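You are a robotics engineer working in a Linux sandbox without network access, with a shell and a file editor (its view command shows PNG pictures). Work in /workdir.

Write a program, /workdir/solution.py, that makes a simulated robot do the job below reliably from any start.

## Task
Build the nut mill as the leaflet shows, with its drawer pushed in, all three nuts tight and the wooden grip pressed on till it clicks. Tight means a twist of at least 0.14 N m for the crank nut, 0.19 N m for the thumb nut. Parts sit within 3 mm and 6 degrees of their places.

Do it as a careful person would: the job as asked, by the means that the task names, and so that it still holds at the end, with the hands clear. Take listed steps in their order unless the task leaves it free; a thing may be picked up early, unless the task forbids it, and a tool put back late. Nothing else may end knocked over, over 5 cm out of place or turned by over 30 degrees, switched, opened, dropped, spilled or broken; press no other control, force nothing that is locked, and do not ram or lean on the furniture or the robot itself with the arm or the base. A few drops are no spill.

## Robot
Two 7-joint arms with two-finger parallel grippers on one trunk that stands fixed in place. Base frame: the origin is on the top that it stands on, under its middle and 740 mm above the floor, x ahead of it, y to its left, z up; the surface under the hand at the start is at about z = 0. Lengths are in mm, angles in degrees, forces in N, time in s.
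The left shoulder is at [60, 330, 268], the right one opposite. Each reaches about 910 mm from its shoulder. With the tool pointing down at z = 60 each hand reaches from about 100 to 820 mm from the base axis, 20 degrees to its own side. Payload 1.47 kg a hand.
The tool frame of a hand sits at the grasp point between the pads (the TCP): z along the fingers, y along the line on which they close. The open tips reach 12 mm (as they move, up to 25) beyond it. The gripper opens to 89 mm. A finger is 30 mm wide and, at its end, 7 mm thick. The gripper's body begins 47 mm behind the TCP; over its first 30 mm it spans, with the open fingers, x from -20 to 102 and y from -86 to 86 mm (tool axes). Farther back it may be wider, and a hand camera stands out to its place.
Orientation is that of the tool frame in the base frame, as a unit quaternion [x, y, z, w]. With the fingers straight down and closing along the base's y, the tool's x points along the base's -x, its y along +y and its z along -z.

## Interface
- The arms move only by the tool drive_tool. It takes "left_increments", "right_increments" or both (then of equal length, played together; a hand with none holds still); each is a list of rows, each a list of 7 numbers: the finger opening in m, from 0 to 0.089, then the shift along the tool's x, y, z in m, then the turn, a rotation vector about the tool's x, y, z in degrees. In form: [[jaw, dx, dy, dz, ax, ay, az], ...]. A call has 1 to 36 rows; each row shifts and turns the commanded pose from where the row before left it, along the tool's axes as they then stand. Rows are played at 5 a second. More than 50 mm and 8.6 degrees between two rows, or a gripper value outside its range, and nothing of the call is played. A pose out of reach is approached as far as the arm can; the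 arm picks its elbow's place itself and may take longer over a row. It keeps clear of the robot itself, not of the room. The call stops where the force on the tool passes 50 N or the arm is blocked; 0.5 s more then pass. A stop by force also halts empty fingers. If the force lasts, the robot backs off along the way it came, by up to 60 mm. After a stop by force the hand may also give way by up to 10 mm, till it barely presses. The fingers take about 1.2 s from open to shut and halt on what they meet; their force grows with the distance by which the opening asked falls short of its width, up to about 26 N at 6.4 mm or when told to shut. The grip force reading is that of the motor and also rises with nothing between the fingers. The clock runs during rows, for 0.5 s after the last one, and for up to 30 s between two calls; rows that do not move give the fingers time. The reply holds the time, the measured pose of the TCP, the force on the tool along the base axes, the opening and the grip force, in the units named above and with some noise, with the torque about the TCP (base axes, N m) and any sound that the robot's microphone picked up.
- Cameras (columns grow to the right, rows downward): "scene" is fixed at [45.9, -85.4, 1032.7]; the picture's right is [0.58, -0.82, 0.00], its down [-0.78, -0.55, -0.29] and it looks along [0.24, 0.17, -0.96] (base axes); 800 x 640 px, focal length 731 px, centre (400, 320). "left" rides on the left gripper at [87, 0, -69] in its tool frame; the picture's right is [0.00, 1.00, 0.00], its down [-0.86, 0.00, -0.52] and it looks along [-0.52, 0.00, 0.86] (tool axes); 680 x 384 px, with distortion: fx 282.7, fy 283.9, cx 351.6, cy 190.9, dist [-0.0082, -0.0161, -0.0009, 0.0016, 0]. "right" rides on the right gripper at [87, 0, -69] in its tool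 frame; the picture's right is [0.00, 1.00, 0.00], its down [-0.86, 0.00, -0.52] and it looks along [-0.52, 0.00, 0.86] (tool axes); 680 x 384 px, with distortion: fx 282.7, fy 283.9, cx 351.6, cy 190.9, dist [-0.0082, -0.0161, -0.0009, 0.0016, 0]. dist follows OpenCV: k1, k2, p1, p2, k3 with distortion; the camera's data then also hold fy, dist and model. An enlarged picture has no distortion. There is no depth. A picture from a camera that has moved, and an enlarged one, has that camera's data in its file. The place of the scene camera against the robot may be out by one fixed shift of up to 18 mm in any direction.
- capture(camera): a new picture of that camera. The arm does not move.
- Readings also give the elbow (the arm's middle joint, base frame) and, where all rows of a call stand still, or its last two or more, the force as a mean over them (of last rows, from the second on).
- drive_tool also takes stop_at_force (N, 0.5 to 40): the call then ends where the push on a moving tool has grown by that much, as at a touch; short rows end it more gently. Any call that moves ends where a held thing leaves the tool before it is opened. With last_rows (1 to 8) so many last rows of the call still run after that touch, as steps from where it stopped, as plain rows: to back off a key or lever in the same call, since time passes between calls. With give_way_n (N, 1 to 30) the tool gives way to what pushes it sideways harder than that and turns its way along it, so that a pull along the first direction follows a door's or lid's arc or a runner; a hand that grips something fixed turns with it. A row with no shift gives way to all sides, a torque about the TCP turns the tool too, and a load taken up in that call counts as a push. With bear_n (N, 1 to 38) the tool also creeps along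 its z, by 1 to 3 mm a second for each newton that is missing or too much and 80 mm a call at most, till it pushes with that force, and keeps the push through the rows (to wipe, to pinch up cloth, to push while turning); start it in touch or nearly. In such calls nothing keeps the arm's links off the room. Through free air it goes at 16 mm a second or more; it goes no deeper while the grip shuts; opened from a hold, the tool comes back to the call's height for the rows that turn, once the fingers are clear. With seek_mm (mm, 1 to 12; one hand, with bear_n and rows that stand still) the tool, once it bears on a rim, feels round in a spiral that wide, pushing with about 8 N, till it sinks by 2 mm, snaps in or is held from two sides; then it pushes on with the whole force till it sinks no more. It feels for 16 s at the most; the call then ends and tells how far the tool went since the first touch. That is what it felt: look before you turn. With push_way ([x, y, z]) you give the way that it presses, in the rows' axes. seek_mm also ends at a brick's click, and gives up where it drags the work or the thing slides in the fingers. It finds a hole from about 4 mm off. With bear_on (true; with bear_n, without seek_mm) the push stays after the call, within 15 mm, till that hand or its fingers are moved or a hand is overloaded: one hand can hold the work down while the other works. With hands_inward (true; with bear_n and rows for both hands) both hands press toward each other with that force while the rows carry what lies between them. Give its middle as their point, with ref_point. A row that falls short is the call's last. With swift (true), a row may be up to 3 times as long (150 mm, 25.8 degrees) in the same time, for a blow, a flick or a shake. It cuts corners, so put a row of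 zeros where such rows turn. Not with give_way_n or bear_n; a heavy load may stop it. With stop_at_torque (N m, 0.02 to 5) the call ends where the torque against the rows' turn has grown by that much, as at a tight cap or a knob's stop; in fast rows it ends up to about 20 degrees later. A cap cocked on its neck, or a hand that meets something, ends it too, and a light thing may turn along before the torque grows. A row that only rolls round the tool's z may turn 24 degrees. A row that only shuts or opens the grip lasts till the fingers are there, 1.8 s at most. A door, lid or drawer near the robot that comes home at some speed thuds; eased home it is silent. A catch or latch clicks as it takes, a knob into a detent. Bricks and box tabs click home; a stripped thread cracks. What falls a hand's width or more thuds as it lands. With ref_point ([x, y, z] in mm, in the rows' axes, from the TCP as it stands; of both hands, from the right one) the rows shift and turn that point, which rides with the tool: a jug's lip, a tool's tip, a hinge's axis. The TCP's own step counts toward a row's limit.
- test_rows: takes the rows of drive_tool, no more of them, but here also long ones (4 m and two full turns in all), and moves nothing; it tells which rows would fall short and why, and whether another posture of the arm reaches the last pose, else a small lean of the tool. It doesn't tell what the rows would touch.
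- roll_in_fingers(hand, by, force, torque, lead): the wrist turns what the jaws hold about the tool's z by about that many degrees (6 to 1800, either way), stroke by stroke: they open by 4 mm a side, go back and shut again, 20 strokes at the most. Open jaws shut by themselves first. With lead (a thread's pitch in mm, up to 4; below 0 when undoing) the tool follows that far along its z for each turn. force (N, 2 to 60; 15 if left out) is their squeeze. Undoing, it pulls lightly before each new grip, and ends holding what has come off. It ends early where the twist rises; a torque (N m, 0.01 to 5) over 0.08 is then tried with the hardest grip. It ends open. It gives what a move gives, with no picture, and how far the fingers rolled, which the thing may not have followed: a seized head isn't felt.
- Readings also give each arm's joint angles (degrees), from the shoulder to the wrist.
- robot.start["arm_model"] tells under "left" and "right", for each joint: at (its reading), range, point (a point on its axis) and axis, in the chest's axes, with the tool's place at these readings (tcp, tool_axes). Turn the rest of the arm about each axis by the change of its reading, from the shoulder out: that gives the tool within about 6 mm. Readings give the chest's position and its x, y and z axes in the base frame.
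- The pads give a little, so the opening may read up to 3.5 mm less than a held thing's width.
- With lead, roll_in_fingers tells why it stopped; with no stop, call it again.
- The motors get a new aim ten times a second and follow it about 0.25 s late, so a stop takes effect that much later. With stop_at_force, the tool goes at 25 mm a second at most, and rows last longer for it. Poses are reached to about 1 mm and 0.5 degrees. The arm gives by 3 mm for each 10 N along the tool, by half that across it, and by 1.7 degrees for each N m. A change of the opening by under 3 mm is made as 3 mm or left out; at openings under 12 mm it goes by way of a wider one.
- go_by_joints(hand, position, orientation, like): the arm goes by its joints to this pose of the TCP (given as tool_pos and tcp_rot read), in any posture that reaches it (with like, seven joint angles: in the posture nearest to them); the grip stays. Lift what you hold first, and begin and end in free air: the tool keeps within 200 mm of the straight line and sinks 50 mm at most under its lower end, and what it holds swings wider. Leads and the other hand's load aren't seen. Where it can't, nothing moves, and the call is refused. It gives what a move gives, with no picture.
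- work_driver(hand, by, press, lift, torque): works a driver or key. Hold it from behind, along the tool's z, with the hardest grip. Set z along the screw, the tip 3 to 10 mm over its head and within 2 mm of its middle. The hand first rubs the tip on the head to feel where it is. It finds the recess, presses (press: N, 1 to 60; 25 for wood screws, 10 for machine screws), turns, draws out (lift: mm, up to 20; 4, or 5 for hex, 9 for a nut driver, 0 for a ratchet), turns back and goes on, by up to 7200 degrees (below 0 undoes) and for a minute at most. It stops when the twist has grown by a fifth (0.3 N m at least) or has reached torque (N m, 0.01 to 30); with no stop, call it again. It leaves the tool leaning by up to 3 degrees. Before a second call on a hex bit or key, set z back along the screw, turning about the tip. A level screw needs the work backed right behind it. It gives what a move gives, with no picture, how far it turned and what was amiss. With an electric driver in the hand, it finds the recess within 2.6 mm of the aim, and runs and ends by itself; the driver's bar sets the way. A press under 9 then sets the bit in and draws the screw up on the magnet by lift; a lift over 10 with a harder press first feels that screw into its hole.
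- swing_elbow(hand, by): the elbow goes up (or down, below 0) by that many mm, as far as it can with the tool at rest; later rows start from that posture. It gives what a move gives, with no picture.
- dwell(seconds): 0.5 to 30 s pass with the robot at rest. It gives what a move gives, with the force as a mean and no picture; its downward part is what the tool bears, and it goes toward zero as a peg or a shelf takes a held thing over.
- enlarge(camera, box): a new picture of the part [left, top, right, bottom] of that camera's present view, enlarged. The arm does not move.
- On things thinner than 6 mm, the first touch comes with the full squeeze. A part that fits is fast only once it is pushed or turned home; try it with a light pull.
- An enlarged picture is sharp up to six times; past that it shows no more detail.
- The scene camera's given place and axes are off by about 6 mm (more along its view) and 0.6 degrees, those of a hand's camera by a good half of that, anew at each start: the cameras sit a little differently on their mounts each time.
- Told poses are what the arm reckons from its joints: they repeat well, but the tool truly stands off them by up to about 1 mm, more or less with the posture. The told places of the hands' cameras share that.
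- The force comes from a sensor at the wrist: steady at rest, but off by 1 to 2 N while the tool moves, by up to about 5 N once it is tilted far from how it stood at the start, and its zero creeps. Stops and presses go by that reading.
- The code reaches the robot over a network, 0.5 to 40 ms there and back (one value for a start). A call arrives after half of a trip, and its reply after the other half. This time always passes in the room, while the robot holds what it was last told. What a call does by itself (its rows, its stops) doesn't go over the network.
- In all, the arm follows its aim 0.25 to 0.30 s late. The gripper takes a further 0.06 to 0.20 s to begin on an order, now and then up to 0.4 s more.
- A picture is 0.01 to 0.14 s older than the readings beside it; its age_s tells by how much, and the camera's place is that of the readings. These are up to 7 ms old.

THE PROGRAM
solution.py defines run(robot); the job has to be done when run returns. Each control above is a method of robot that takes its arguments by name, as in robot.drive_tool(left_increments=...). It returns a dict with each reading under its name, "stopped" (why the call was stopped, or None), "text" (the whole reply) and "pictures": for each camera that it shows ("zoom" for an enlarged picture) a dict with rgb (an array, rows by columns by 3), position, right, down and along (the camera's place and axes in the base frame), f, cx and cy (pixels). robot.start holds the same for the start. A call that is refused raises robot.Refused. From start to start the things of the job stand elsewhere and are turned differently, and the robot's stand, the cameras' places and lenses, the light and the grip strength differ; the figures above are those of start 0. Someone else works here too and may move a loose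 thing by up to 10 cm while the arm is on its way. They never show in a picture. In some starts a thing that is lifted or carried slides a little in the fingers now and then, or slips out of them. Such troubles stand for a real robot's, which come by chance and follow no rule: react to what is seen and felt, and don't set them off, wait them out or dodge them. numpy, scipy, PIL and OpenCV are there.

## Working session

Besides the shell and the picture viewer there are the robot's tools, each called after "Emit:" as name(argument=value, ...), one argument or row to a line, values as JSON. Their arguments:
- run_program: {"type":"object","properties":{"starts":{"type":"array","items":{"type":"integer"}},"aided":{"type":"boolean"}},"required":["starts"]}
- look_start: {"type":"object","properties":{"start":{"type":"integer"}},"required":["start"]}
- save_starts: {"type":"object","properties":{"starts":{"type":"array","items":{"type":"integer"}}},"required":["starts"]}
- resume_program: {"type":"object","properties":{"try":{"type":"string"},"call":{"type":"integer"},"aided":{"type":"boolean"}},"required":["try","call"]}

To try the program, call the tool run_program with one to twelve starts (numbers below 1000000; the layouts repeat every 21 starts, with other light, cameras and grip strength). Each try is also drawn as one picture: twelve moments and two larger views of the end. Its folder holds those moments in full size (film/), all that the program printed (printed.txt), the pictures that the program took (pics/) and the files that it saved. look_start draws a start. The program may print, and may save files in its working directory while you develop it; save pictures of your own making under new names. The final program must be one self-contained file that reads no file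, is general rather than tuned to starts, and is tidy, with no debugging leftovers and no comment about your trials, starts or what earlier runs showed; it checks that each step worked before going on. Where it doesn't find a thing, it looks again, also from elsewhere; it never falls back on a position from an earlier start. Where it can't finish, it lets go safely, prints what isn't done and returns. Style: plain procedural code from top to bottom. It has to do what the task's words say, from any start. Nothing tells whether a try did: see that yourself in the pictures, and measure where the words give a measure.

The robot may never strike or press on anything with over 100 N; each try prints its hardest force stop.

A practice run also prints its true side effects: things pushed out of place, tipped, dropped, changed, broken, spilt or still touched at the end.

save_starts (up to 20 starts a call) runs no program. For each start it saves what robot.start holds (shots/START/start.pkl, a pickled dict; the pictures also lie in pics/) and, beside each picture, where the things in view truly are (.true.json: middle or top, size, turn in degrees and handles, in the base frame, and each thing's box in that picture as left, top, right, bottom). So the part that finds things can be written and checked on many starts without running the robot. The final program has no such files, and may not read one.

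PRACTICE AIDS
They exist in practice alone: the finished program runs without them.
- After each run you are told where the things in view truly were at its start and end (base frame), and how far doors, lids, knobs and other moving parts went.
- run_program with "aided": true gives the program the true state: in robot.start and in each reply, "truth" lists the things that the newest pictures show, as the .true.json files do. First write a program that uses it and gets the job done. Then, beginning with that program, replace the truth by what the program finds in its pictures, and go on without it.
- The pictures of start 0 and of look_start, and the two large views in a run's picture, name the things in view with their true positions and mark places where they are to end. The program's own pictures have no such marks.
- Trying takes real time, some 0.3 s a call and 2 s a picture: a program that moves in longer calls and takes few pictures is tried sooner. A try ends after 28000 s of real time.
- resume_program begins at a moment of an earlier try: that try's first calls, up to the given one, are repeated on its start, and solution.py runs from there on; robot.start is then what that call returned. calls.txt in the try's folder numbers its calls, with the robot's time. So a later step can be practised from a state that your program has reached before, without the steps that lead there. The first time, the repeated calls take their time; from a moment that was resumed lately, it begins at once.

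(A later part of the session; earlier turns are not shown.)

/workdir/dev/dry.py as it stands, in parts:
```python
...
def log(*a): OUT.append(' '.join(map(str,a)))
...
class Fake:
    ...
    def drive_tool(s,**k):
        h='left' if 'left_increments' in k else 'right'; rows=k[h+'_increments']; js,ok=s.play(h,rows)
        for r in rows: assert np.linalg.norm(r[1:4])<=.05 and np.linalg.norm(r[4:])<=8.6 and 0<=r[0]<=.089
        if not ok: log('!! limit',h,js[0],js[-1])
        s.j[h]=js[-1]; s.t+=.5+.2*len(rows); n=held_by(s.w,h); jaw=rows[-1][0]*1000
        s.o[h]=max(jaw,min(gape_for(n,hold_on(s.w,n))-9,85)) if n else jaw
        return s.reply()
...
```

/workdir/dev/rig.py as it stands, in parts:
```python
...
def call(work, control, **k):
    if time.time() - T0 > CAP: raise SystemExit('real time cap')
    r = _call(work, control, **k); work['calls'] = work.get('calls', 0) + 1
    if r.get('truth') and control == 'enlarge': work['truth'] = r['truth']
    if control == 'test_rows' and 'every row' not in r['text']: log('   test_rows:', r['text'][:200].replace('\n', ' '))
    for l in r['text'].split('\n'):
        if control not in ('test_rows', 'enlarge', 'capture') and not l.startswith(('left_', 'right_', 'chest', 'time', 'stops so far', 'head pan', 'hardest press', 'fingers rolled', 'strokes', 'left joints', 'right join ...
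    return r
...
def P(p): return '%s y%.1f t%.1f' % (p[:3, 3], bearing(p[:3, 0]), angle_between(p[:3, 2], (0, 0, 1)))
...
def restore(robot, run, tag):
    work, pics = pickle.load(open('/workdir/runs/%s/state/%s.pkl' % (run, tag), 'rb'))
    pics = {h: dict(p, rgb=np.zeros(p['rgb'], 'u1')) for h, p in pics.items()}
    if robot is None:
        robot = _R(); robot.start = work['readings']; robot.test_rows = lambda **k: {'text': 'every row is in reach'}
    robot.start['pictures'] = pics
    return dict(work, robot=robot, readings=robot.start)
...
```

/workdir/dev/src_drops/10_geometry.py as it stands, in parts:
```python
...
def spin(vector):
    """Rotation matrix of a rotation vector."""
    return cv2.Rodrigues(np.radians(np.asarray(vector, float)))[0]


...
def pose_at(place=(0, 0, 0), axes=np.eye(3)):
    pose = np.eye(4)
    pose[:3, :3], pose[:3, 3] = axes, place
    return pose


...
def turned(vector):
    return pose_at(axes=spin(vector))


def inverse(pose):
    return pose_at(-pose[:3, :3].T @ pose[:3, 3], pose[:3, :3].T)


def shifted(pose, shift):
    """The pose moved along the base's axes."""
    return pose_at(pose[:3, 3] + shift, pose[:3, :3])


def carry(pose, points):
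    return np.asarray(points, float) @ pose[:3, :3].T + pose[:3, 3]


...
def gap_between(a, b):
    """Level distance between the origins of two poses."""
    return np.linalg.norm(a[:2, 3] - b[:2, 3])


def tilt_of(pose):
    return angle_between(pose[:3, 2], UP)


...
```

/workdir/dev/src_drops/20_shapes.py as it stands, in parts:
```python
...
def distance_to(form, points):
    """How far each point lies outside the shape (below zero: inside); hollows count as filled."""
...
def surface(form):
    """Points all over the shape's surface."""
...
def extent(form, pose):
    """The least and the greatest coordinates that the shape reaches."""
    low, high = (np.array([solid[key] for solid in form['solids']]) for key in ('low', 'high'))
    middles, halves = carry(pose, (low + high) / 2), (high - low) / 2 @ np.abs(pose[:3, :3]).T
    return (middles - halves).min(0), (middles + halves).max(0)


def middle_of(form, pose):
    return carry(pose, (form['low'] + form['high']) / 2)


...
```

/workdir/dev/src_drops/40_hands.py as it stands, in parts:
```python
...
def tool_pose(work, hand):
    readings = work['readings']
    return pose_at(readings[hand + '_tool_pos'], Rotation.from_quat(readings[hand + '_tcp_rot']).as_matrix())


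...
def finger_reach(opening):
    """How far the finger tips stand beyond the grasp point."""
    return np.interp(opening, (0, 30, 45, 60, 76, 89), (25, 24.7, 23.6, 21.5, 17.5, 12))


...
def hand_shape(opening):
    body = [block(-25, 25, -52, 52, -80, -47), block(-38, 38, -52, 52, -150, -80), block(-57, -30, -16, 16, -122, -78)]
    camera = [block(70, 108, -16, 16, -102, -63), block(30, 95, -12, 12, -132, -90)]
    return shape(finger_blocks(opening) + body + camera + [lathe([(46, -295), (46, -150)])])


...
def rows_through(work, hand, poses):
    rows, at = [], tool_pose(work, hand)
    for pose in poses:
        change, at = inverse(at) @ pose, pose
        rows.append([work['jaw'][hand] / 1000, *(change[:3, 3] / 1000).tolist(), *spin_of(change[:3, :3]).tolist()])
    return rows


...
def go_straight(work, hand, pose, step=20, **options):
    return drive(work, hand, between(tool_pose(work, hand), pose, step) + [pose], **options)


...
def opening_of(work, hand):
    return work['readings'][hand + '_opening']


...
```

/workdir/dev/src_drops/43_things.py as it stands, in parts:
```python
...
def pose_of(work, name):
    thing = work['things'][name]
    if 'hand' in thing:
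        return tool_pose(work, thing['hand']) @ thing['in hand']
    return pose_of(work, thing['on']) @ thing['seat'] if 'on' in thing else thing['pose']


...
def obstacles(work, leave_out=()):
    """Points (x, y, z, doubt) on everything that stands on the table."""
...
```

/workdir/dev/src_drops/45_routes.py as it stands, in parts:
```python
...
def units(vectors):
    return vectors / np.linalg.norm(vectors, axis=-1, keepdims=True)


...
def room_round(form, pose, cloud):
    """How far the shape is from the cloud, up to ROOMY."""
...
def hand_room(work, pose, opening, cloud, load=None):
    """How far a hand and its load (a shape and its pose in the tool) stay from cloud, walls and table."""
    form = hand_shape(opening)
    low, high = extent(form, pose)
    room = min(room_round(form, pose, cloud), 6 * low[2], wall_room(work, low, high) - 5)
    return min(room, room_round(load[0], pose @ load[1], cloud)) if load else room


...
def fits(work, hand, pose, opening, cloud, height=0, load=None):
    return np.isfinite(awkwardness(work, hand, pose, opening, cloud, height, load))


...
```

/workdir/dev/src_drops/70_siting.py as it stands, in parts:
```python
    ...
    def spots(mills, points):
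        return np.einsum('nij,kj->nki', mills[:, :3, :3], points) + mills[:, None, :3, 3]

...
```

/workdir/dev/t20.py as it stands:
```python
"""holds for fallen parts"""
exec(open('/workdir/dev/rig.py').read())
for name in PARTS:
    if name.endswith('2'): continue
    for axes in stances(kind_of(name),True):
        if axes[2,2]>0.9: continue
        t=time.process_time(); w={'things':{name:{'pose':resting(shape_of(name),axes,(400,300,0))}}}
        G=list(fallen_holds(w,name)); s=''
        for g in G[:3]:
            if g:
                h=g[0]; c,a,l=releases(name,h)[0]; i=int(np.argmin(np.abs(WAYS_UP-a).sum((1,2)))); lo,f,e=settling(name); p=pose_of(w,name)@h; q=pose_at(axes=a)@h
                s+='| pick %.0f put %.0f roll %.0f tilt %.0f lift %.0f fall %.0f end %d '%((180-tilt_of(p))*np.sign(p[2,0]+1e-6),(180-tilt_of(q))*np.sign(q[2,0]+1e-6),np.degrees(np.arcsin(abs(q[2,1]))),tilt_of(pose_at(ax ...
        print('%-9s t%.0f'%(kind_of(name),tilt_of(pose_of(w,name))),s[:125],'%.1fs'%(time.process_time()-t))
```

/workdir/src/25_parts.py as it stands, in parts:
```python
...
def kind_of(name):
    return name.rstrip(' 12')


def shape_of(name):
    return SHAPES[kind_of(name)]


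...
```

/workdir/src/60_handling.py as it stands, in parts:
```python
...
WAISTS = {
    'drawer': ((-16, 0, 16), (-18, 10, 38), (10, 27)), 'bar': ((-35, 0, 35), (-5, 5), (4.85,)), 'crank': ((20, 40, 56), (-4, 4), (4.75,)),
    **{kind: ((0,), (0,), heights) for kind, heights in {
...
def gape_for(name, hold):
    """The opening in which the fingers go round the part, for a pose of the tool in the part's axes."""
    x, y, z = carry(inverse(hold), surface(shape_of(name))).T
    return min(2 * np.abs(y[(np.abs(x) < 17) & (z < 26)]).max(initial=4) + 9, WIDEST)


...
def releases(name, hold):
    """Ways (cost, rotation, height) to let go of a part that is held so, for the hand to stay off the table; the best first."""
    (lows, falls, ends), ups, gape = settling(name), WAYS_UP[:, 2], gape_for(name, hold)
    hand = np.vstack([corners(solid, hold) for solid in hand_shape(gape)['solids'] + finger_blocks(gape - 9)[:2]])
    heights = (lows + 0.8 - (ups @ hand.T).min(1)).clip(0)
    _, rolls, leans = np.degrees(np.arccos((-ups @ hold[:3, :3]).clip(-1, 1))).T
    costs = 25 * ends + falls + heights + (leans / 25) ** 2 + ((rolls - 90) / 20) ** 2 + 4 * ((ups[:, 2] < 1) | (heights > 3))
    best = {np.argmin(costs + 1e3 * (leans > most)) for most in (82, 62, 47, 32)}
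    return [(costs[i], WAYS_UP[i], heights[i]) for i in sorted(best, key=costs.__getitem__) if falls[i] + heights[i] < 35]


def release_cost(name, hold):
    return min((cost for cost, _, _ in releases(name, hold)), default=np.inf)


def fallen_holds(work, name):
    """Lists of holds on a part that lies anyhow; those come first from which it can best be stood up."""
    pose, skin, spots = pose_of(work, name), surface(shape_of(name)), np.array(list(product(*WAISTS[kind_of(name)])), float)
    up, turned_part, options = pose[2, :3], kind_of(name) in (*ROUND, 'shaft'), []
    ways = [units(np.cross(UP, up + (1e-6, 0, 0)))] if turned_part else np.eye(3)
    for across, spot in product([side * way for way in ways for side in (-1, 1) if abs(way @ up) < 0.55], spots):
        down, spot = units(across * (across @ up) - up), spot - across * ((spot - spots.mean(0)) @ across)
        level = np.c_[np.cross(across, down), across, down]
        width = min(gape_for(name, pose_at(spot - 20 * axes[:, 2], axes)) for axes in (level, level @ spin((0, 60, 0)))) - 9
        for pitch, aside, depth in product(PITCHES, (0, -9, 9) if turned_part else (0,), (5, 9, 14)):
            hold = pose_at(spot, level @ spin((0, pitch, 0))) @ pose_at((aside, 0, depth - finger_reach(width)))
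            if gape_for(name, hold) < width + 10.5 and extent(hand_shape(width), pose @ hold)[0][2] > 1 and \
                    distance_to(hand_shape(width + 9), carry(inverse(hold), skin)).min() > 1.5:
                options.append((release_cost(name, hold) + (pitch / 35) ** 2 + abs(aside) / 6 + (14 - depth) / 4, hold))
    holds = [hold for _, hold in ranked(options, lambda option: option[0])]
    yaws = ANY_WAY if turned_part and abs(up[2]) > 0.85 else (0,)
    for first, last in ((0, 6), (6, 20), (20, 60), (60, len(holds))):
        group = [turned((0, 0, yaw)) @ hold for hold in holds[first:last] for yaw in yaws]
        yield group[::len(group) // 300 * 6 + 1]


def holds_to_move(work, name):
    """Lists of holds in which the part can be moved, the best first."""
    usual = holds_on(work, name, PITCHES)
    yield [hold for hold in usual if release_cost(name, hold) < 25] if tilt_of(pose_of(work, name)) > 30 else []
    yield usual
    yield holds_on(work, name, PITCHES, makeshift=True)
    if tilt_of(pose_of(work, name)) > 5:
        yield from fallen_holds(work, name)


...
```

```bash
cd /workdir; grep "FALLEN\|set down\|examine" dev/dry/039_start33_2.txt | head -12 | cut -c1-130; grep "FALLEN\|set down\|examine\|MISHAP" dev/dry/038_start22_1.txt | head -8 | cut -c1-130; grep "FALLEN" dev/dry/038_start26_1.txt | cut -c1-70; grep -B3 "!!" dev/dry/038_start26_1.txt dev/dry/038_start28_1.txt -h| head -12 | cut -c1-170
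```

```text
FALLEN shaft [606.  163.2  15.8] y22.7 t96.0
FALLEN crank nut [255.  200.9  18. ] y-15.6 t180.0
FALLEN drawer [ 94.8 648.   27.3] y-47.9 t90.0
FALLEN bar [337.  317.3  12. ] y95.5 t90.0
FALLEN crank [241.5 354.2  10. ] y61.3 t90.0
#113 set down drawer short -4.0 [206.  650.8  27.3] y178.9 t90.0 t22 [199.  675.6  49.5] h60 F 0 op 37.000000000000014 cpu4
   examine drawer [206.  650.8  27.3] y178.9 t90.0 1
#130 set down drawer short -4.0 [221.  650.8  27.3] y178.9 t90.0 t49 [214.  675.6  49.5] h60 F 0 op 37.00000000000002 cpu8
   examine drawer [221.  650.8  27.3] y178.9 t90.0 1
#147 set down drawer short -4.0 [236.  655.8  27.3] y178.9 t90.0 t75 [229.  680.6  49.5] h60 F 0 op 37.000000000000014 cpu12
   examine drawer [236.  655.8  27.3] y178.9 t90.0 1
#164 set down drawer short -4.0 [251.  655.8  27.3] y178.9 t90.0 t102 [244.  680.6  49.5] h60 F 0 op 37.000000000000014 cpu16
FALLEN ring [387. 414.  24.] y-170.1 t180.0
FALLEN collar [305.2  33.   13.8] y118.7 t90.0
FALLEN thumb nut 1 [  74.3 -155.1   12.8] y94.4 t90.0
FALLEN bush [293.5 105.7  12. ] y174.7 t90.0
FALLEN grip [183.5 -41.1   9.5] y-99.1 t82.0
#107 set down bush short -4.0 [282.9 175.    6.9] y-180.0 t35.0 t28 [292.3 175.   24.9] h-0 F 0 op 24.000000000000085 cpu3
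   examine bush [282.9 175.    6.9] y-180.0 t35.0 0
MISHAP no hand can take the collar
FALLEN ring [308.9 593.4  24. ] y-170.1 t180.0
FALLEN collar [243.3 199.3  13.8] y118.7 t90.0
FALLEN thumb nut 1 [271.4 443.1  12.8] y48.3 t90.0
FALLEN bush [307.1 502.2  12. ] y94.4 t90.0
FALLEN grip [202.1 450.3   9.5] y174.7 t82.0
   plan [6, 8, 1, 8] to [427.1 479.4   0. ] y169.4 t0.0 blockers ['ring', 'spacer 2', 'bush']
#105 gripped ring t12 [303.4 599.9  29.3] h130 F 0 op 47.9707596969166 cpu4
#116 set down ring short -4.0 [269.  614.6  24. ] y150.0 t90.0 t25 [267.  609.6  28.5] h53 F 0 op 47.9707596969166 cpu5
!! limit left [-38.   40.6   1.9 176.2  22.2 -87.2   8.7] [-35.2   5.4   6.6 185.3  31.8 -62.4   0. ]
--
STEP crank nut 534 MB 105
#542 gripped crank nut t587 [ 82.1 186.5  33.2] h-45 F 0 op 21.410403827513626 cpu44
#549 set down crank nut short -4.0 [190. 105.   0.] y25.0 t0.0 t595 [192.3 104.2  29.2] h-20 F 0 op 21.410403827513626 cpu45
!! limit left [-22.2  16.4  68.9 149.1  -1.3  51.6  30.6] [-59.4  -4.9 108.7 147.6  21.1  62.6  13.3]
```

```bash
cd /workdir; cat > dev/t21.py <<'EOF'
exec(open('/workdir/dev/dry.py').read().split("if __name__")[0])
w=restore(None,'dry','038_start22_1'); n='collar'; p=pose_of(w,n); cl=obstacles(w,[n])
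print({o:round(distance_to(shape_of(o),carry(inverse(pose_of(w,o))@p,surface(shape_of(n)))).min()) for o in w['things'] if o!=n and gap_between(p,pose_of(w,o))<200}, room_round(shape_of(n),p,w['clutter']))
for g in holds_to_move(w,n): print(len(g),[sum(hand_room(w,p@h,gape_for(n,h),cl)>1 for h in g)],[sum(fits(w,hand,p@h,gape_for(n,h),cl,40) for h in g) for hand in HANDS])
w=restore(None,'dry','039_start33_2'); n='drawer'; p=pose_of(w,n); cl=obstacles(w,[n])
for g in holds_to_move(w,n):
    if g:
        h=g[0]; print(len(g),[sum(fits(w,hand,p@h,gape_for(n,h),cl,40) for h in g) for hand in HANDS],[(round(c),round(tilt_of(pose_at(axes=a))),round(l)) for c,a,l in releases(n,h)],[round(release_cost(n,x)) for x in g[:20]])
EOF
python dev/t21.py
```

```text
{'body': 18, 'bar': 108, 'shaft': 184, 'board': 67, 'drawer': 93, 'grip': 123, 'bush': 114} 25.0
0 [0] [0, 0]
0 [0] [0, 0]
0 [0] [0, 0]
6 [np.int64(0)] [np.int64(0), np.int64(0)]
14 [np.int64(0)] [np.int64(0), np.int64(0)]
40 [np.int64(0)] [np.int64(0), np.int64(0)]
56 [np.int64(0)] [np.int64(0), np.int64(0)]
6 [np.int64(6), np.int64(0)] [(29, 90, 0)] [29, 29, 29, 29, 29, 29]
14 [np.int64(14), np.int64(0)] [(29, 90, 0)] [29, 29, 29, 29, 29, 29, 29, 29, 29, 29, 29, 29, 29, 29]
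40 [np.int64(40), np.int64(0)] [(29, 90, 0)] [29, 29, 29, 29, 29, 29, 29, 29, 29, 29, 29, 29, 29, 29, 29, 29, 29, 29, 29, 29]
76 [np.int64(52), np.int64(0)] [(29, 90, 0)] [29, 29, 29, 29, 29, 29, 29, 29, 29, 29, 29, 29, 29, 29, 30, 30, 30, 30, 30, 30]
```

```bash
cd /workdir; cat > /tmp/e8.py <<'EOF'
import sys; sys.path.insert(0,'/workdir/dev'); from ed import *
fn('gape_for','''def span_of(name, hold, half=17):
    """The least and the greatest y of the part beside fingers that are twice half wide, for a pose of the tool in the part's axes."""
    x, y, z = carry(inverse(hold), surface(shape_of(name))).T
    beside = y[(np.abs(x) < half) & (z < 26)]
    return beside.min(initial=0), beside.max(initial=0)


def gape_for(name, hold):
    """The opening in which the fingers go round the part."""
    return np.clip(2 * np.abs(span_of(name, hold)).max() + 9, 17, WIDEST)
''')
sub("""    ways = [units(np.cross(UP, up + (1e-6, 0, 0)))] if turned_part else np.eye(3)
""","""    ways = [units(np.cross(UP, up + (1e-6, 0, 0))), UP] if turned_part else np.eye(3)
""")
sub("""        down, spot = units(across * (across @ up) - up), spot - across * ((spot - spots.mean(0)) @ across)
        level = np.c_[np.cross(across, down), across, down]
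        width = min(gape_for(name, pose_at(spot - 20 * axes[:, 2], axes)) for axes in (level, level @ spin((0, 60, 0)))) - 9
""","""        down = units(across * (across @ up) - up)
        level = np.c_[np.cross(across, down), across, down]
        low, high = span_of(name, pose_at(spot - 20 * down, level), 5)
        width = high - low
""")
sub("""            hold = pose_at(spot, level @ spin((0, pitch, 0))) @ pose_at((aside, 0, depth - finger_reach(width)))
            if gape_for(name, hold) < width + 10.5 and extent(hand_shape(width), pose @ hold)[0][2] > 1 and \\""",
"""            hold = pose_at(spot, level @ spin((0, pitch, 0))) @ pose_at((aside, (low + high) / 2, depth - finger_reach(width)))
            if gape_for(name, hold) - 10.5 < width < 86 and extent(hand_shape(width), pose @ hold)[0][2] > 1 and \\""")
sub("'crank': ((20, 40, 56), (-4, 4), (4.75,))","'crank': ((20, 38, 53), (-4, 4), (5,))")
sub("(-5, 5), (4.85,))","(-5, 5), (5,))")
sub("costs = 25 * ends + falls","costs = 50 * ends + falls")
sub("release_cost(name, hold) < 25]","release_cost(name, hold) < 50]")
sub("""    pose, skin, spots = pose_of(work, name), surface(shape_of(name)), np.array(list(product(*WAISTS[kind_of(name)])), float)
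""","""    pose, skin, spots = pose_of(work, name), surface(shape_of(name)), list(product(*WAISTS[kind_of(name)]))
""")
EOF
python /tmp/e8.py; python dev/t20.py | cut -c1-130 | grep -v "shaft\|grip\|spacer"
(for s in 22 27 29; do timeout 250 python dev/dry.py 038_start$s survey 1; done > /tmp/a.txt 2>&1 & for s in 33 35 39; do timeout 250 python dev/dry.py 039_start$s survey 2; done > /tmp/b.txt 2>&1; wait); cat /tmp/a.txt /tmp/b.txt | tr -d "'" | cut -c1-250
```

```text
drawer    t90 | pick 0 put 45 roll 45 tilt 45 lift 0 fall 20 end 0 | pick 0 put 45 roll 45 tilt 45 lift 0 fall 20 end 0 | pick 0 p
drawer    t90 | pick 0 put 45 roll 45 tilt 45 lift 0 fall 20 end 0 | pick 0 put 45 roll 45 tilt 45 lift 0 fall 20 end 0 | pick 0 p
drawer    t90 | pick 60 put -30 roll 0 tilt 0 lift 0 fall 0 end 0 | pick 45 put -45 roll 0 tilt 0 lift 0 fall 0 end 0 | pick 60 pu
drawer    t180 | pick 60 put -30 roll 0 tilt 90 lift 0 fall 0 end 1 | pick 45 put -45 roll 0 tilt 90 lift 0 fall 0 end 1 | pick 60
ring      t90 | pick 60 put -30 roll 0 tilt 0 lift 0 fall 0 end 0 | pick 60 put -30 roll 0 tilt 0 lift 0 fall 0 end 0 | pick -30 p
ring      t180 | pick 60 put -30 roll 0 tilt 90 lift 0 fall 0 end 1 | pick 60 put -30 roll 0 tilt 90 lift 0 fall 0 end 1 | pick 60
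hopper    t73 | pick 45 put -28 roll 0 tilt 0 lift 0 fall 0 end 0 | pick 45 put -28 roll 0 tilt 0 lift 0 fall 0 end 0 | pick -30 p
hopper    t180 | pick 60 put -45 roll 5 tilt 75 lift 0 fall 1 end 1 | pick 0 put 80 roll 0 tilt 100 lift 0 fall 15 end 1  0.1s
bar       t90 | pick 0 put 35 roll 35 tilt 125 lift 0 fall 15 end 0 | pick 0 put 35 roll 35 tilt 125 lift 1 fall 15 end 0 | pick -
thumb nut t90 | pick 60 put -20 roll 0 tilt 10 lift 0 fall 2 end 0 | pick -15 put 45 roll 0 tilt 30 lift 0 fall 6 end 0 | pick 15 
thumb nut t180 | pick 60 put -20 roll 0 tilt 100 lift 0 fall 2 end 1 | pick -37 put 38 roll 0 tilt 105 lift 5 fall 3 end 1 | pick 
bush      t90 | pick 60 put -10 roll 0 tilt 160 lift 1 fall 6 end 0 | pick 45 put -5 roll 0 tilt 140 lift 0 fall 12 end 0 | pick 0
collar    t90 | pick 60 put -15 roll 1 tilt 15 lift 0 fall 5 end 0 | pick 30 put -40 roll 0 tilt 160 lift 0 fall 7 end 0 | pick -3
crank     t90 | pick 0 put 45 roll 45 tilt 45 lift 0 fall 14 end 0 | pick -15 put -46 roll 45 tilt 45 lift 1 fall 14 end 0 | pick 
crank     t90 | pick 0 put -45 roll 45 tilt 45 lift 0 fall 14 end 0 | pick 15 put 46 roll 45 tilt 45 lift 1 fall 14 end 0 | pick -
crank     t166 | pick 60 put -29 roll 0 tilt 105 lift 0 fall 0 end 1 | pick 60 put -29 roll 0 tilt 105 lift 0 fall 0 end 1 | pick 
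crank     t105 | pick 60 put -35 roll 0 tilt 10 lift 1 fall 9 end 0 | pick 60 put -30 roll 0 tilt 15 lift 0 fall 13 end 0 | pick 4
crank nut t90 | pick 60 put -20 roll 0 tilt 10 lift 0 fall 2 end 0 | pick 0 put 65 roll 0 tilt 25 lift 0 fall 5 end 0 | pick 0 put
crank nut t180 | pick 60 put -15 roll 0 tilt 105 lift 0 fall 3 end 1 | pick 0 put 70 roll 0 tilt 110 lift 1 fall 4 end 1 | pick -1
038_start22 OK missing [] sim 664 cpu 59 moved [bush, collar, ring, ring, thumb, crank] drags 0 noroute 8 slow [] []
At 434 s: no hand can take the bush.
At 438 s: no hand can take the bush.
038_start27 FAILED fitting the bush missing [] sim 440 cpu 79 moved [ring, spacer, crank, ring, bar, thumb] drags 0 noroute 1 slow [drawer 26] []
038_start29 OK missing [] sim 678 cpu 45 moved [ring, ring, thumb, bush, collar, grip] drags 0 noroute 4 slow [ring 17] []
039_start33 OK missing [] sim 692 cpu 77 moved [drawer, spacer, bar, collar, crank, crank, crank, crank] drags 0 noroute 24 slow [crank nut 51] []
039_start35 OK missing [] sim 835 cpu 80 moved [hopper, bar, drawer, shaft, thumb, crank, crank, crank, crank, grip] drags 2 noroute 0 slow [crank 15] []
039_start39 OK missing [] sim 805 cpu 53 moved [bar, drawer, thumb, thumb, collar, crank, crank, crank, crank, crank] drags 0 noroute 1 slow [] []
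```

```bash
cd /workdir; cat > dev/t21.py <<'EOF'
exec(open('/workdir/dev/dry.py').read().split("if __name__")[0])
w=restore(None,'dry',sys.argv[1]); n=sys.argv[2]; p=pose_of(w,n); cl=obstacles(w,[n])
print(P(p),{o:round(distance_to(shape_of(o),carry(inverse(pose_of(w,o))@p,surface(shape_of(n)))).min()) for o in w['things'] if o!=n and gap_between(p,pose_of(w,o))<300}, room_round(shape_of(n),p,w['clutter']))
for g in holds_to_move(w,n): print(len(g),int(sum(hand_room(w,p@h,gape_for(n,h),cl)>1 for h in g)),[int(sum(fits(w,hand,p@h,gape_for(n,h),cl,40) for h in g)) for hand in HANDS])
EOF
python dev/t21.py 038_start27_1 bush
cat > dev/inject.py <<'EOF'
"""normal build, with a few parts let fall on purpose"""
exec(open('/workdir/dev/rig.py').read())
CAP=4800
START=int(os.getcwd().split('start')[-1]); DICE=np.random.default_rng(START); TODO=list(PLAN[START])
_take=take
def take(work,hand,name,holds,suits):
    if not _take(work,hand,name,holds,suits): return False
    if name in TODO:
        TODO.remove(name); p=tool_pose(work,hand)
        goal=pose_at(p[:3,3]+(*DICE.uniform(-15,15,2),DICE.uniform(15,40)),p[:3,:3]@spin(DICE.uniform(-1,1,3)*(14,35,10)))
        if fits(work,hand,goal,opening_of(work,hand),obstacles(work)): go_straight(work,hand,goal,stop_at_force=5)
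        rows=rows_through(work,hand,[shifted(tool_pose(work,hand),(0,0,4*t)) for t in range(1,9)])
        for r in rows: r[0]=min(opening_of(work,hand)+14,89)/1000
        work['robot'].drive_tool(**{hand+'_increments':rows}); log('DROPPED',name,P(goal))
        call(work,'drive_tool',**{hand+'_increments':[[0]*7]*8})
    return True
EOF
cat > solution.py <<'EOF'
PLAN={64:['shaft','thumb nut 1'],67:['bar','crank nut'],68:['drawer','spacer 2','bush'],69:['ring','crank','collar'],70:['hopper','thumb nut 2'],71:['shaft','bar','grip'],75:['spacer 1','crank nut'],76:['ring','thumb nut 1','collar']}
exec(open('/workdir/dev/inject.py').read())
EOF
cp -r src dev/src_0935
```

```text
[515.8 310.6  12. ] y94.4 t90.0 {'body': 36, 'bar': 139, 'shaft': 103, 'board': 84, 'leaflet 1': 42, 'spacer 1': 130, 'drawer': 67, 'spacer 2': 106, 'thumb nut 2': 151, 'hopper': 95, 'crank nut': 233, 'collar': 245, 'ring': 93, 'thumb nut 1': 169} 25.0
0 0 [0, 0]
0 0 [0, 0]
0 0 [0, 0]
6 0 [0, 0]
14 0 [0, 0]
40 0 [0, 0]
16 0 [0, 0]
```

```bash
cd /workdir; cat > /tmp/e9.py <<'EOF'
import sys; sys.path.insert(0,'/workdir/dev'); from ed import *
sub("""        yield group[::len(group) // 300 * 6 + 1]
""","""        yield group[::len(group) // 300 * 6 + 1]
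    # As a last resort the fingers come askew, and turn the part as they shut.
    pivot = pose_at(middle_of(shape_of(name), np.eye(4)))
    yield [pivot @ turned(yaw * up) @ inverse(pivot) @ hold for hold in holds[::len(holds) // 60 + 1] for yaw in (-20, 20, -40, 40)]
""")
EOF
python /tmp/e9.py; python dev/t21.py 038_start27_1 bush | tail -1; python dev/lint.py; free -m | head -2
```

```text
152 5 [5, 0]
unused [] dups set() lines 2743
               total        used        free      shared  buff/cache   available
Mem:            3984         374        3525          13         347        3610
```

Emit:
run_program(
  starts=[64,67,68,69,70,71,75,76],
  aided=true,
)

```text
start 64: the program ran to its end; ended at 1282 s after 983 calls; force stops 0; side effects: none; picture: runs/043_start64/film.png
truly, at the start (base frame, mm): mill body middle [400.0, 69.0, 73.0], turned -90.0 degrees; meal drawer middle [139.0, 16.0, 19.0], turned -121.0 degrees; burr ring middle [382.0, 413.0, 12.0], turned 6.0 degrees; cone shaft middle [416.0, -132.0, 73.0], turned -94.0 degrees; brass hopper middle [459.0, 239.0, 26.0], turned -153.0 degrees; bridge bar middle [371.0, -129.0, 23.0], turned -94.0 degrees; nylon bush middle [279.0, 98.0, 5.0], turned 134.0 degrees; knurled collar middle [296.0, 44.0, 8.0], turned -115.0 degrees; crank arm middle [569.0, -222.0, 19.0], turned 24.0 degrees; long spacer middle [475.0, -86.0, 30.0], turned -174.0 degrees; long spacer middle [478.0, 357.0, 30.0], turned -60.0 degrees; wooden grip middle [187.0, -75.0, 12.0], turned 176.0 degrees; crank nut middle [415.0, -257.0, 9.0], turned 102.0 degrees; thumb nut middle [68.0, -140.0, 9.0], turned 77.0 degrees; thumb nut middle [514.0, 64.0, 9.0], turned -132.0 degrees; kulfi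 mould middle [321.0, -374.0, 43.0], turned 90.0 degrees
truly, at the end (base frame, mm): mill body middle [400.0, 69.0, 73.0], turned -90.0 degrees; meal drawer middle [380.0, 70.0, 29.0], turned -90.0 degrees; burr ring middle [400.0, 69.0, 76.0], turned -53.0 degrees; cone shaft middle [400.0, 70.0, 119.0], turned -71.0 degrees; brass hopper middle [401.0, 69.0, 96.0], turned 176.0 degrees; bridge bar middle [400.0, 69.0, 129.0], turned -90.0 degrees; nylon bush middle [280.0, 176.0, 5.0], turned 99.0 degrees; knurled collar middle [254.0, -39.0, 8.0], turned 180.0 degrees; crank arm middle [569.0, -223.0, 19.0], turned 25.0 degrees; long spacer middle [400.0, 11.0, 94.0], turned 141.0 degrees; long spacer middle [400.0, 127.0, 94.0], turned -158.0 degrees; crank nut middle [415.0, -257.0, 9.0], turned 102.0 degrees; thumb nut middle [68.0, -140.0, 9.0], turned 65.0 degrees; thumb nut middle [514.0, 64.0, 9.0], turned -132.0 degrees; kulfi mould middle [321.0, -530.0, 43.0], turned 90.0 degrees; kulfi mould middle [243.0, -530.0, 43.0], turned 90.0 degrees
At 344 s: the shaft has slipped out of the left hand.
At 422 s: the shaft is not to be seen.
At 610 s: the shaft is not where it was.
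At 874 s: the body is not where it was.
At 1258 s: the thumb nut 1 has slipped out of the left hand.
At 1264 s: there is no way back for the left hand.
At 1268 s: there is no way back for the left hand.
At 1273 s: there is no way back for the left hand.
At 1277 s: there is no way back for the left hand.
At 1282 s: there is no way back for the left hand.
Not done: fitting the thumb nut 1, fitting the thumb nut 2, fitting the bush, fitting the collar, fitting the crank, fitting the crank nut, fitting the grip, pressing the grip on, turning the crank to its place

start 67: the program ran to its end; ended at 2159 s after 1368 calls; force stops 0; side effects: none; picture: runs/043_start67/film.png
truly, at the start (base frame, mm): mill body middle [454.0, 489.0, 73.0], turned 97.0 degrees; meal drawer middle [245.0, 628.0, 19.0], turned -90.0 degrees; burr ring middle [211.0, 397.0, 12.0], turned 32.0 degrees; cone shaft middle [507.0, 237.0, 73.0], turned -92.0 degrees; brass hopper middle [398.0, 712.0, 26.0], turned -176.0 degrees; bridge bar middle [462.0, 239.0, 23.0], turned -92.0 degrees; nylon bush middle [155.0, 270.0, 5.0], turned -21.0 degrees; knurled collar middle [258.0, 289.0, 8.0], turned 68.0 degrees; crank arm middle [535.0, 141.0, 22.0], turned -60.0 degrees; long spacer middle [249.0, 711.0, 30.0], turned -112.0 degrees; long spacer middle [513.0, 621.0, 30.0], turned 171.0 degrees; wooden grip middle [215.0, 107.0, 12.0], turned 97.0 degrees; crank nut middle [283.0, 338.0, 9.0], turned -24.0 degrees; thumb nut middle [207.0, 524.0, 9.0], turned -69.0 degrees; thumb nut middle [311.0, 478.0, 9.0], turned 18.0 degrees; kulfi mould middle [321.0, 26.0, 43.0], turned 90.0 degrees
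truly, at the end (base frame, mm): mill body middle [368.0, 494.0, 73.0], turned 61.0 degrees; meal drawer middle [385.0, 485.0, 29.0], turned 61.0 degrees; burr ring middle [368.0, 495.0, 76.0], turned -132.0 degrees; cone shaft middle [369.0, 494.0, 119.0], turned 5.0 degrees; brass hopper middle [367.0, 495.0, 96.0], turned 154.0 degrees; bridge bar middle [368.0, 493.0, 129.0], turned -120.0 degrees; nylon bush middle [369.0, 493.0, 139.0], turned 70.0 degrees; knurled collar middle [369.0, 493.0, 151.0], turned -173.0 degrees; crank arm middle [406.0, 503.0, 175.0], turned 15.0 degrees; long spacer middle [397.0, 545.0, 94.0], turned -100.0 degrees; long spacer middle [339.0, 444.0, 94.0], turned 84.0 degrees; wooden grip middle [444.0, 513.0, 188.0], turned 33.0 degrees; crank nut middle [370.0, 494.0, 179.0], turned -168.0 degrees; thumb nut middle [340.0, 444.0, 143.0], turned -84.0 degrees; thumb nut middle [397.0, 545.0, 143.0], turned 82.0 degrees; bamboo stick middle [428.0, -505.0, 74.0], turned 90.0 degrees
At 539 s: the bar has slipped out of the left hand.
At 1533 s: the crank nut has slipped out of the left hand.
At 1987 s: the grip stands too high.
The nut mill is built.

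start 68: the program ran to its end; ended at 966 s after 755 calls; force stops 0; side effects: none; picture: runs/043_start68/film.png
truly, at the start (base frame, mm): mill body middle [444.0, 494.0, 73.0], turned 101.0 degrees; meal drawer middle [311.0, 735.0, 19.0], turned -74.0 degrees; burr ring middle [304.0, 592.0, 12.0], turned 175.0 degrees; cone shaft middle [464.0, 283.0, 73.0], turned -96.0 degrees; brass hopper middle [452.0, 742.0, 26.0], turned -64.0 degrees; bridge bar middle [419.0, 288.0, 23.0], turned -96.0 degrees; nylon bush middle [302.0, 511.0, 5.0], turned 166.0 degrees; knurled collar middle [234.0, 210.0, 8.0], turned 53.0 degrees; crank arm middle [192.0, 531.0, 16.0], turned 83.0 degrees; long spacer middle [426.0, 618.0, 30.0], turned -157.0 degrees; long spacer middle [415.0, 842.0, 30.0], turned 175.0 degrees; wooden grip middle [166.0, 424.0, 12.0], turned 136.0 degrees; crank nut middle [254.0, 271.0, 9.0], turned 140.0 degrees; thumb nut middle [279.0, 455.0, 9.0], turned 20.0 degrees; thumb nut middle [320.0, 247.0, 9.0], turned 79.0 degrees; kulfi mould middle [321.0, 26.0, 43.0], turned 90.0 degrees
truly, at the end (base frame, mm): mill body middle [378.0, 524.0, 73.0], turned 143.0 degrees; meal drawer middle [311.0, 726.0, 19.0], turned -70.0 degrees; burr ring middle [275.0, 625.0, 12.0], turned -160.0 degrees; cone shaft middle [464.0, 283.0, 73.0], turned -96.0 degrees; brass hopper middle [190.0, 810.0, 26.0], turned -176.0 degrees; bridge bar middle [419.0, 288.0, 23.0], turned -96.0 degrees; nylon bush middle [220.0, 580.0, 5.0], turned 46.0 degrees; knurled collar middle [234.0, 210.0, 8.0], turned 53.0 degrees; crank arm middle [192.0, 531.0, 16.0], turned 83.0 degrees; long spacer middle [315.0, 395.0, 30.0], turned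 153.0 degrees; long spacer middle [415.0, 842.0, 30.0], turned 175.0 degrees; wooden grip middle [166.0, 424.0, 12.0], turned 136.0 degrees; crank nut middle [254.0, 271.0, 9.0], turned 140.0 degrees; thumb nut middle [279.0, 455.0, 9.0], turned 20.0 degrees; thumb nut middle [320.0, 247.0, 9.0], turned 79.0 degrees; bamboo stick middle [428.0, -505.0, 74.0], turned 90.0 degrees
At 170 s: the spacer 2 has slipped out of the left hand.
At 360 s: something is in the way of the fingers at the spacer 2.
At 708 s: the spacer 2 does not get down to the table.
At 799 s: the bush has slipped out of the left hand.
At 960 s: the drawer has slipped out of the left hand.
Not done: fitting the drawer, fitting the ring, fitting the shaft, fitting the hopper, fitting the spacer 1, fitting the spacer 2, fitting the bar, fitting the thumb nut 1, fitting the thumb nut 2, fitting the bush, fitting the collar, fitting the crank, fitting the crank nut, fitting the grip, pressing the grip on, turning the crank to its place

start 69: the program ran to its end; ended at 1706 s after 1131 calls; force stops 0; side effects: none; picture: runs/043_start69/film.png
truly, at the start (base frame, mm): mill body middle [402.0, 348.0, 73.0], turned -92.0 degrees; meal drawer middle [278.0, 593.0, 19.0], turned -152.0 degrees; burr ring middle [281.0, 364.0, 12.0], turned -156.0 degrees; cone shaft middle [477.0, 135.0, 73.0], turned -92.0 degrees; brass hopper middle [469.0, 620.0, 26.0], turned 144.0 degrees; bridge bar middle [432.0, 137.0, 23.0], turned -92.0 degrees; nylon bush middle [509.0, 318.0, 5.0], turned -42.0 degrees; knurled collar middle [636.0, 89.0, 8.0], turned 138.0 degrees; crank arm middle [264.0, 130.0, 16.0], turned -12.0 degrees; long spacer middle [217.0, 394.0, 30.0],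 turned 130.0 degrees; long spacer middle [328.0, 743.0, 30.0], turned 70.0 degrees; wooden grip middle [183.0, 37.0, 12.0], turned -168.0 degrees; crank nut middle [262.0, 299.0, 9.0], turned 23.0 degrees; thumb nut middle [165.0, 283.0, 9.0], turned -70.0 degrees; thumb nut middle [303.0, 209.0, 9.0], turned -35.0 degrees; kulfi mould middle [321.0, -74.0, 43.0], turned 90.0 degrees
truly, at the end (base frame, mm): mill body middle [402.0, 348.0, 73.0], turned -92.0 degrees; meal drawer middle [383.0, 348.0, 29.0], turned -92.0 degrees; burr ring middle [401.0, 348.0, 76.0], turned -89.0 degrees; cone shaft middle [402.0, 348.0, 119.0], turned -54.0 degrees; brass hopper middle [401.0, 348.0, 96.0], turned 172.0 degrees; bridge bar middle [401.0, 348.0, 129.0], turned 87.0 degrees; nylon bush middle [402.0, 348.0, 139.0], turned 165.0 degrees; knurled collar middle [651.0, 50.0, 13.0], turned -138.0 degrees; crank arm middle [264.0, 130.0, 16.0], turned -12.0 degrees; long spacer middle [400.0, 290.0, 94.0], turned 13.0 degrees; long spacer middle [404.0, 406.0, 94.0], turned -163.0 degrees; wooden grip middle [183.0, 37.0, 12.0], turned -168.0 degrees; crank nut middle [260.0, 60.0, 9.0], turned 48.0 degrees; thumb nut middle [404.0, 406.0, 143.0], turned 99.0 degrees; thumb nut middle [400.0, 290.0, 143.0], turned 15.0 degrees; bamboo stick middle [428.0, -605.0, 74.0], turned 90.0 degrees
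At 137 s: the ring has slipped out of the left hand.
At 1293 s: the collar has slipped out of the left hand.
At 1365 s: no hand can take the collar.
At 1492 s: the collar is not where it was.
At 1571 s: no hand can take the collar.
At 1668 s: no hand can take the collar.
Not done: fitting the collar, fitting the crank, fitting the crank nut, fitting the grip, pressing the grip on, turning the crank to its place

start 70: the program ran to its end; ended at 2134 s after 1315 calls; force stops 0; side effects: none; picture: runs/043_start70/film.png
truly, at the start (base frame, mm): mill body middle [230.0, 472.0, 73.0], turned -158.0 degrees; meal drawer middle [567.0, 710.0, 19.0], turned 113.0 degrees; burr ring middle [408.0, 396.0, 12.0], turned 109.0 degrees; cone shaft middle [437.0, 193.0, 73.0], turned -88.0 degrees; brass hopper middle [180.0, 724.0, 26.0], turned 175.0 degrees; bridge bar middle [392.0, 192.0, 23.0], turned -88.0 degrees; nylon bush middle [257.0, 164.0, 5.0], turned 116.0 degrees; knurled collar middle [193.0, 162.0, 8.0], turned 128.0 degrees; crank arm middle [483.0, 111.0, 21.0], turned 145.0 degrees; long spacer middle [420.0, 737.0, 30.0], turned 121.0 degrees; long spacer middle [461.0, 546.0, 30.0], turned 148.0 degrees; wooden grip middle [270.0, 70.0, 20.0], turned 123.0 degrees; crank nut middle [80.0, 188.0, 9.0], turned 15.0 degrees; thumb nut middle [409.0, 503.0, 9.0], turned 55.0 degrees; thumb nut middle [271.0, 347.0, 9.0], turned -131.0 degrees; leaflet middle [597.0, 410.0, 135.0], turned -90.0 degrees
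truly, at the end (base frame, mm): mill body middle [261.0, 545.0, 73.0], turned 162.0 degrees; meal drawer middle [268.0, 563.0, 29.0], turned 162.0 degrees; burr ring middle [261.0, 545.0, 76.0], turned 107.0 degrees; cone shaft middle [261.0, 546.0, 119.0], turned 103.0 degrees; brass hopper middle [262.0, 545.0, 96.0], turned 69.0 degrees; bridge bar middle [261.0, 545.0, 129.0], turned -18.0 degrees; nylon bush middle [261.0, 546.0, 139.0], turned 140.0 degrees; knurled collar middle [261.0, 547.0, 151.0], turned -103.0 degrees; crank arm middle [243.0, 581.0, 175.0], turned 117.0 degrees; long spacer middle [206.0, 562.0, 94.0], turned 53.0 degrees; long spacer middle [316.0, 527.0, 94.0], turned 70.0 degrees; wooden grip middle [226.0, 615.0, 188.0], turned 145.0 degrees; crank nut middle [260.0, 547.0, 179.0], turned -141.0 degrees; thumb nut middle [206.0, 562.0, 143.0], turned 164.0 degrees; thumb nut middle [316.0, 527.0, 143.0], turned -7.0 degrees; bamboo stick middle [378.0, -555.0, 74.0], turned 90.0 degrees
At 377 s: the hopper has slipped out of the left hand.
At 1090 s: the thumb nut 2 has slipped out of the left hand.
The nut mill is built.

start 71: the program ran to its end; ended at 2276 s after 1424 calls; force stops 0; side effects: none; picture: runs/043_start71/film.png
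truly, at the start (base frame, mm): mill body middle [346.0, 57.0, 73.0], turned -20.0 degrees; meal drawer middle [169.0, 98.0, 19.0], turned 7.0 degrees; burr ring middle [311.0, 396.0, 12.0], turned -158.0 degrees; cone shaft middle [463.0, -168.0, 73.0], turned -93.0 degrees; brass hopper middle [571.0, 375.0, 26.0], turned -37.0 degrees; bridge bar middle [418.0, -165.0, 23.0], turned -93.0 degrees; nylon bush middle [419.0, 218.0, 5.0], turned -148.0 degrees; knurled collar middle [206.0, -101.0, 8.0], turned -82.0 degrees; crank arm middle [477.0, 126.0, 16.0], turned -83.0 degrees; long spacer middle [318.0, 248.0, 30.0], turned 156.0 degrees; long spacer middle [431.0, 175.0, 30.0], turned -105.0 degrees; wooden grip middle [490.0, 7.0, 12.0], turned 127.0 degrees; crank nut middle [210.0, -21.0, 9.0], turned 159.0 degrees; thumb nut middle [319.0, -244.0, 9.0], turned -36.0 degrees; thumb nut middle [247.0, -202.0, 9.0], turned -21.0 degrees; parts board middle [421.0, -166.0, 9.0], turned -93.0 degrees
truly, at the end (base frame, mm): mill body middle [346.0, 58.0, 73.0], turned -20.0 degrees; meal drawer middle [339.0, 39.0, 29.0], turned -20.0 degrees; burr ring middle [347.0, 57.0, 76.0], turned 122.0 degrees; cone shaft middle [347.0, 56.0, 119.0], turned -75.0 degrees; brass hopper middle [347.0, 56.0, 96.0], turned -87.0 degrees; bridge bar middle [346.0, 57.0, 129.0], turned -20.0 degrees; nylon bush middle [347.0, 57.0, 139.0], turned -146.0 degrees; knurled collar middle [347.0, 56.0, 151.0], turned -5.0 degrees; crank arm middle [363.0, 21.0, 175.0], turned -65.0 degrees; long spacer middle [291.0, 77.0, 94.0], turned 155.0 degrees; long spacer middle [401.0, 38.0, 94.0], turned -94.0 degrees; wooden grip middle [380.0, -14.0, 188.0], turned 180.0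 degrees; crank nut middle [347.0, 56.0, 179.0], turned 16.0 degrees; thumb nut middle [401.0, 38.0, 143.0], turned -172.0 degrees; thumb nut middle [292.0, 78.0, 143.0], turned 71.0 degrees; kulfi mould middle [321.0, -530.0, 43.0], turned 90.0 degrees
At 240 s: the shaft has slipped out of the left hand.
At 356 s: the shaft is not to be seen.
At 714 s: the bar has slipped out of the left hand.
At 1484 s: the crank has slipped out of the left hand.
At 1990 s: the grip has slipped out of the left hand.
The nut mill is built.

start 75: the program ran to its end; ended at 3098 s after 1906 calls; force stops 0; side effects: none; picture: runs/043_start75/film.png
truly, at the start (base frame, mm): mill body middle [438.0, 413.0, 73.0], turned -175.0 degrees; meal drawer middle [101.0, 644.0, 19.0], turned 50.0 degrees; burr ring middle [404.0, 675.0, 12.0], turned -117.0 degrees; cone shaft middle [490.0, 235.0, 73.0], turned -90.0 degrees; brass hopper middle [368.0, 799.0, 26.0], turned 118.0 degrees; bridge bar middle [445.0, 235.0, 23.0], turned -90.0 degrees; nylon bush middle [242.0, 450.0, 5.0], turned -144.0 degrees; knurled collar middle [212.0, 312.0, 8.0], turned 50.0 degrees; crank arm middle [286.0, 344.0, 16.0], turned -81.0 degrees; long spacer middle [236.0, 555.0, 30.0], turned -97.0 degrees; long spacer middle [642.0, 734.0, 30.0], turned -2.0 degrees; wooden grip middle [263.0, 501.0, 12.0], turned -40.0 degrees; crank nut middle [251.0, 194.0, 9.0], turned -71.0 degrees; thumb nut middle [284.0, 89.0, 9.0], turned -148.0 degrees; thumb nut middle [293.0, 239.0, 9.0], turned 78.0 degrees; kulfi mould middle [321.0, 26.0, 43.0], turned 90.0 degrees
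truly, at the end (base frame, mm): mill body middle [439.0, 412.0, 73.0], turned -174.0 degrees; meal drawer middle [438.0, 431.0, 29.0], turned -174.0 degrees; burr ring middle [440.0, 412.0, 76.0], turned -119.0 degrees; cone shaft middle [439.0, 412.0, 119.0], turned -136.0 degrees; brass hopper middle [440.0, 413.0, 96.0], turned 11.0 degrees; bridge bar middle [440.0, 412.0, 129.0], turned 5.0 degrees; nylon bush middle [439.0, 413.0, 139.0], turned -114.0 degrees; knurled collar middle [439.0, 413.0, 151.0], turned 19.0 degrees; crank arm middle [409.0, 437.0, 175.0], turned 141.0 degrees; long spacer middle [496.0, 417.0, 94.0], turned -65.0 degrees; long spacer middle [381.0, 405.0, 94.0], turned -139.0 degrees; wooden grip middle [379.0, 462.0, 188.0], turned -34.0 degrees; crank nut middle [439.0, 413.0, 179.0], turned -90.0 degrees; thumb nut middle [497.0, 418.0, 143.0], turned 47.0 degrees; thumb nut middle [381.0, 406.0, 143.0], turned 3.0 degrees; bamboo stick middle [428.0, -505.0, 74.0], turned 90.0 degrees
At 353 s: the drawer has slipped out of the left hand.
At 523 s: the ring has slipped out of the left hand.
At 720 s: the hopper has slipped out of the left hand.
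At 1047 s: the spacer 1 has slipped out of the left hand.
At 2219 s: the crank nut has slipped out of the left hand.
The nut mill is built.

start 76: the program ran to its end; ended at 1951 s after 1181 calls; force stops 0; side effects: none; picture: runs/043_start76/film.png
truly, at the start (base frame, mm): mill body middle [482.0, 381.0, 73.0], turned -179.0 degrees; meal drawer middle [198.0, 110.0, 19.0], turned -149.0 degrees; burr ring middle [394.0, 0.0, 12.0], turned -9.0 degrees; cone shaft middle [491.0, -143.0, 73.0], turned -72.0 degrees; brass hopper middle [316.0, 379.0, 26.0], turned -10.0 degrees; bridge bar middle [448.0, -157.0, 23.0], turned -72.0 degrees; nylon bush middle [123.0, -135.0, 5.0], turned 3.0 degrees; knurled collar middle [306.0, -30.0, 8.0], turned 20.0 degrees; crank arm middle [187.0, -50.0, 16.0], turned 178.0 degrees; long spacer middle [505.0, 26.0, 30.0], turned 133.0 degrees; long spacer middle [429.0, 91.0, 30.0], turned -126.0 degrees; wooden grip middle [236.0, -120.0, 12.0], turned 86.0 degrees; crank nut middle [199.0, -283.0, 9.0], turned 89.0 degrees; thumb nut middle [477.0, 107.0, 9.0], turned 115.0 degrees; thumb nut middle [207.0, -225.0, 9.0], turned 137.0 degrees; parts board middle [451.0, -156.0, 9.0], turned -72.0 degrees
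truly, at the end (base frame, mm): mill body middle [474.0, 307.0, 73.0], turned -162.0 degrees; meal drawer middle [468.0, 326.0, 29.0], turned -162.0 degrees; burr ring middle [475.0, 307.0, 76.0], turned -21.0 degrees; cone shaft middle [474.0, 307.0, 119.0], turned -119.0 degrees; brass hopper middle [475.0, 306.0, 96.0], turned -97.0 degrees; bridge bar middle [475.0, 307.0, 129.0], turned 19.0 degrees; knurled collar middle [473.0, 308.0, 151.0], turned 24.0 degrees; crank arm middle [439.0, 325.0, 175.0], turned 155.0 degrees; long spacer middle [419.0, 289.0, 94.0], turned -151.0 degrees; long spacer middle [529.0, 326.0, 94.0], turned -81.0 degrees; wooden grip middle [404.0, 342.0, 187.0], turned 170.0 degrees; crank nut middle [473.0, 308.0, 179.0], turned 62.0 degrees; thumb nut middle [419.0, 289.0, 143.0], turned -144.0 degrees; thumb nut middle [529.0, 326.0, 143.0], turned -66.0 degrees; kulfi mould middle [321.0, -530.0, 43.0], turned 90.0 degrees; kulfi mould middle [243.0, -530.0, 43.0], turned 90.0 degrees
At 259 s: the ring has slipped out of the left hand.
At 611 s: the thumb nut 1 has slipped out of the left hand.
At 1333 s: the collar has slipped out of the left hand.
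The nut mill is built.
```

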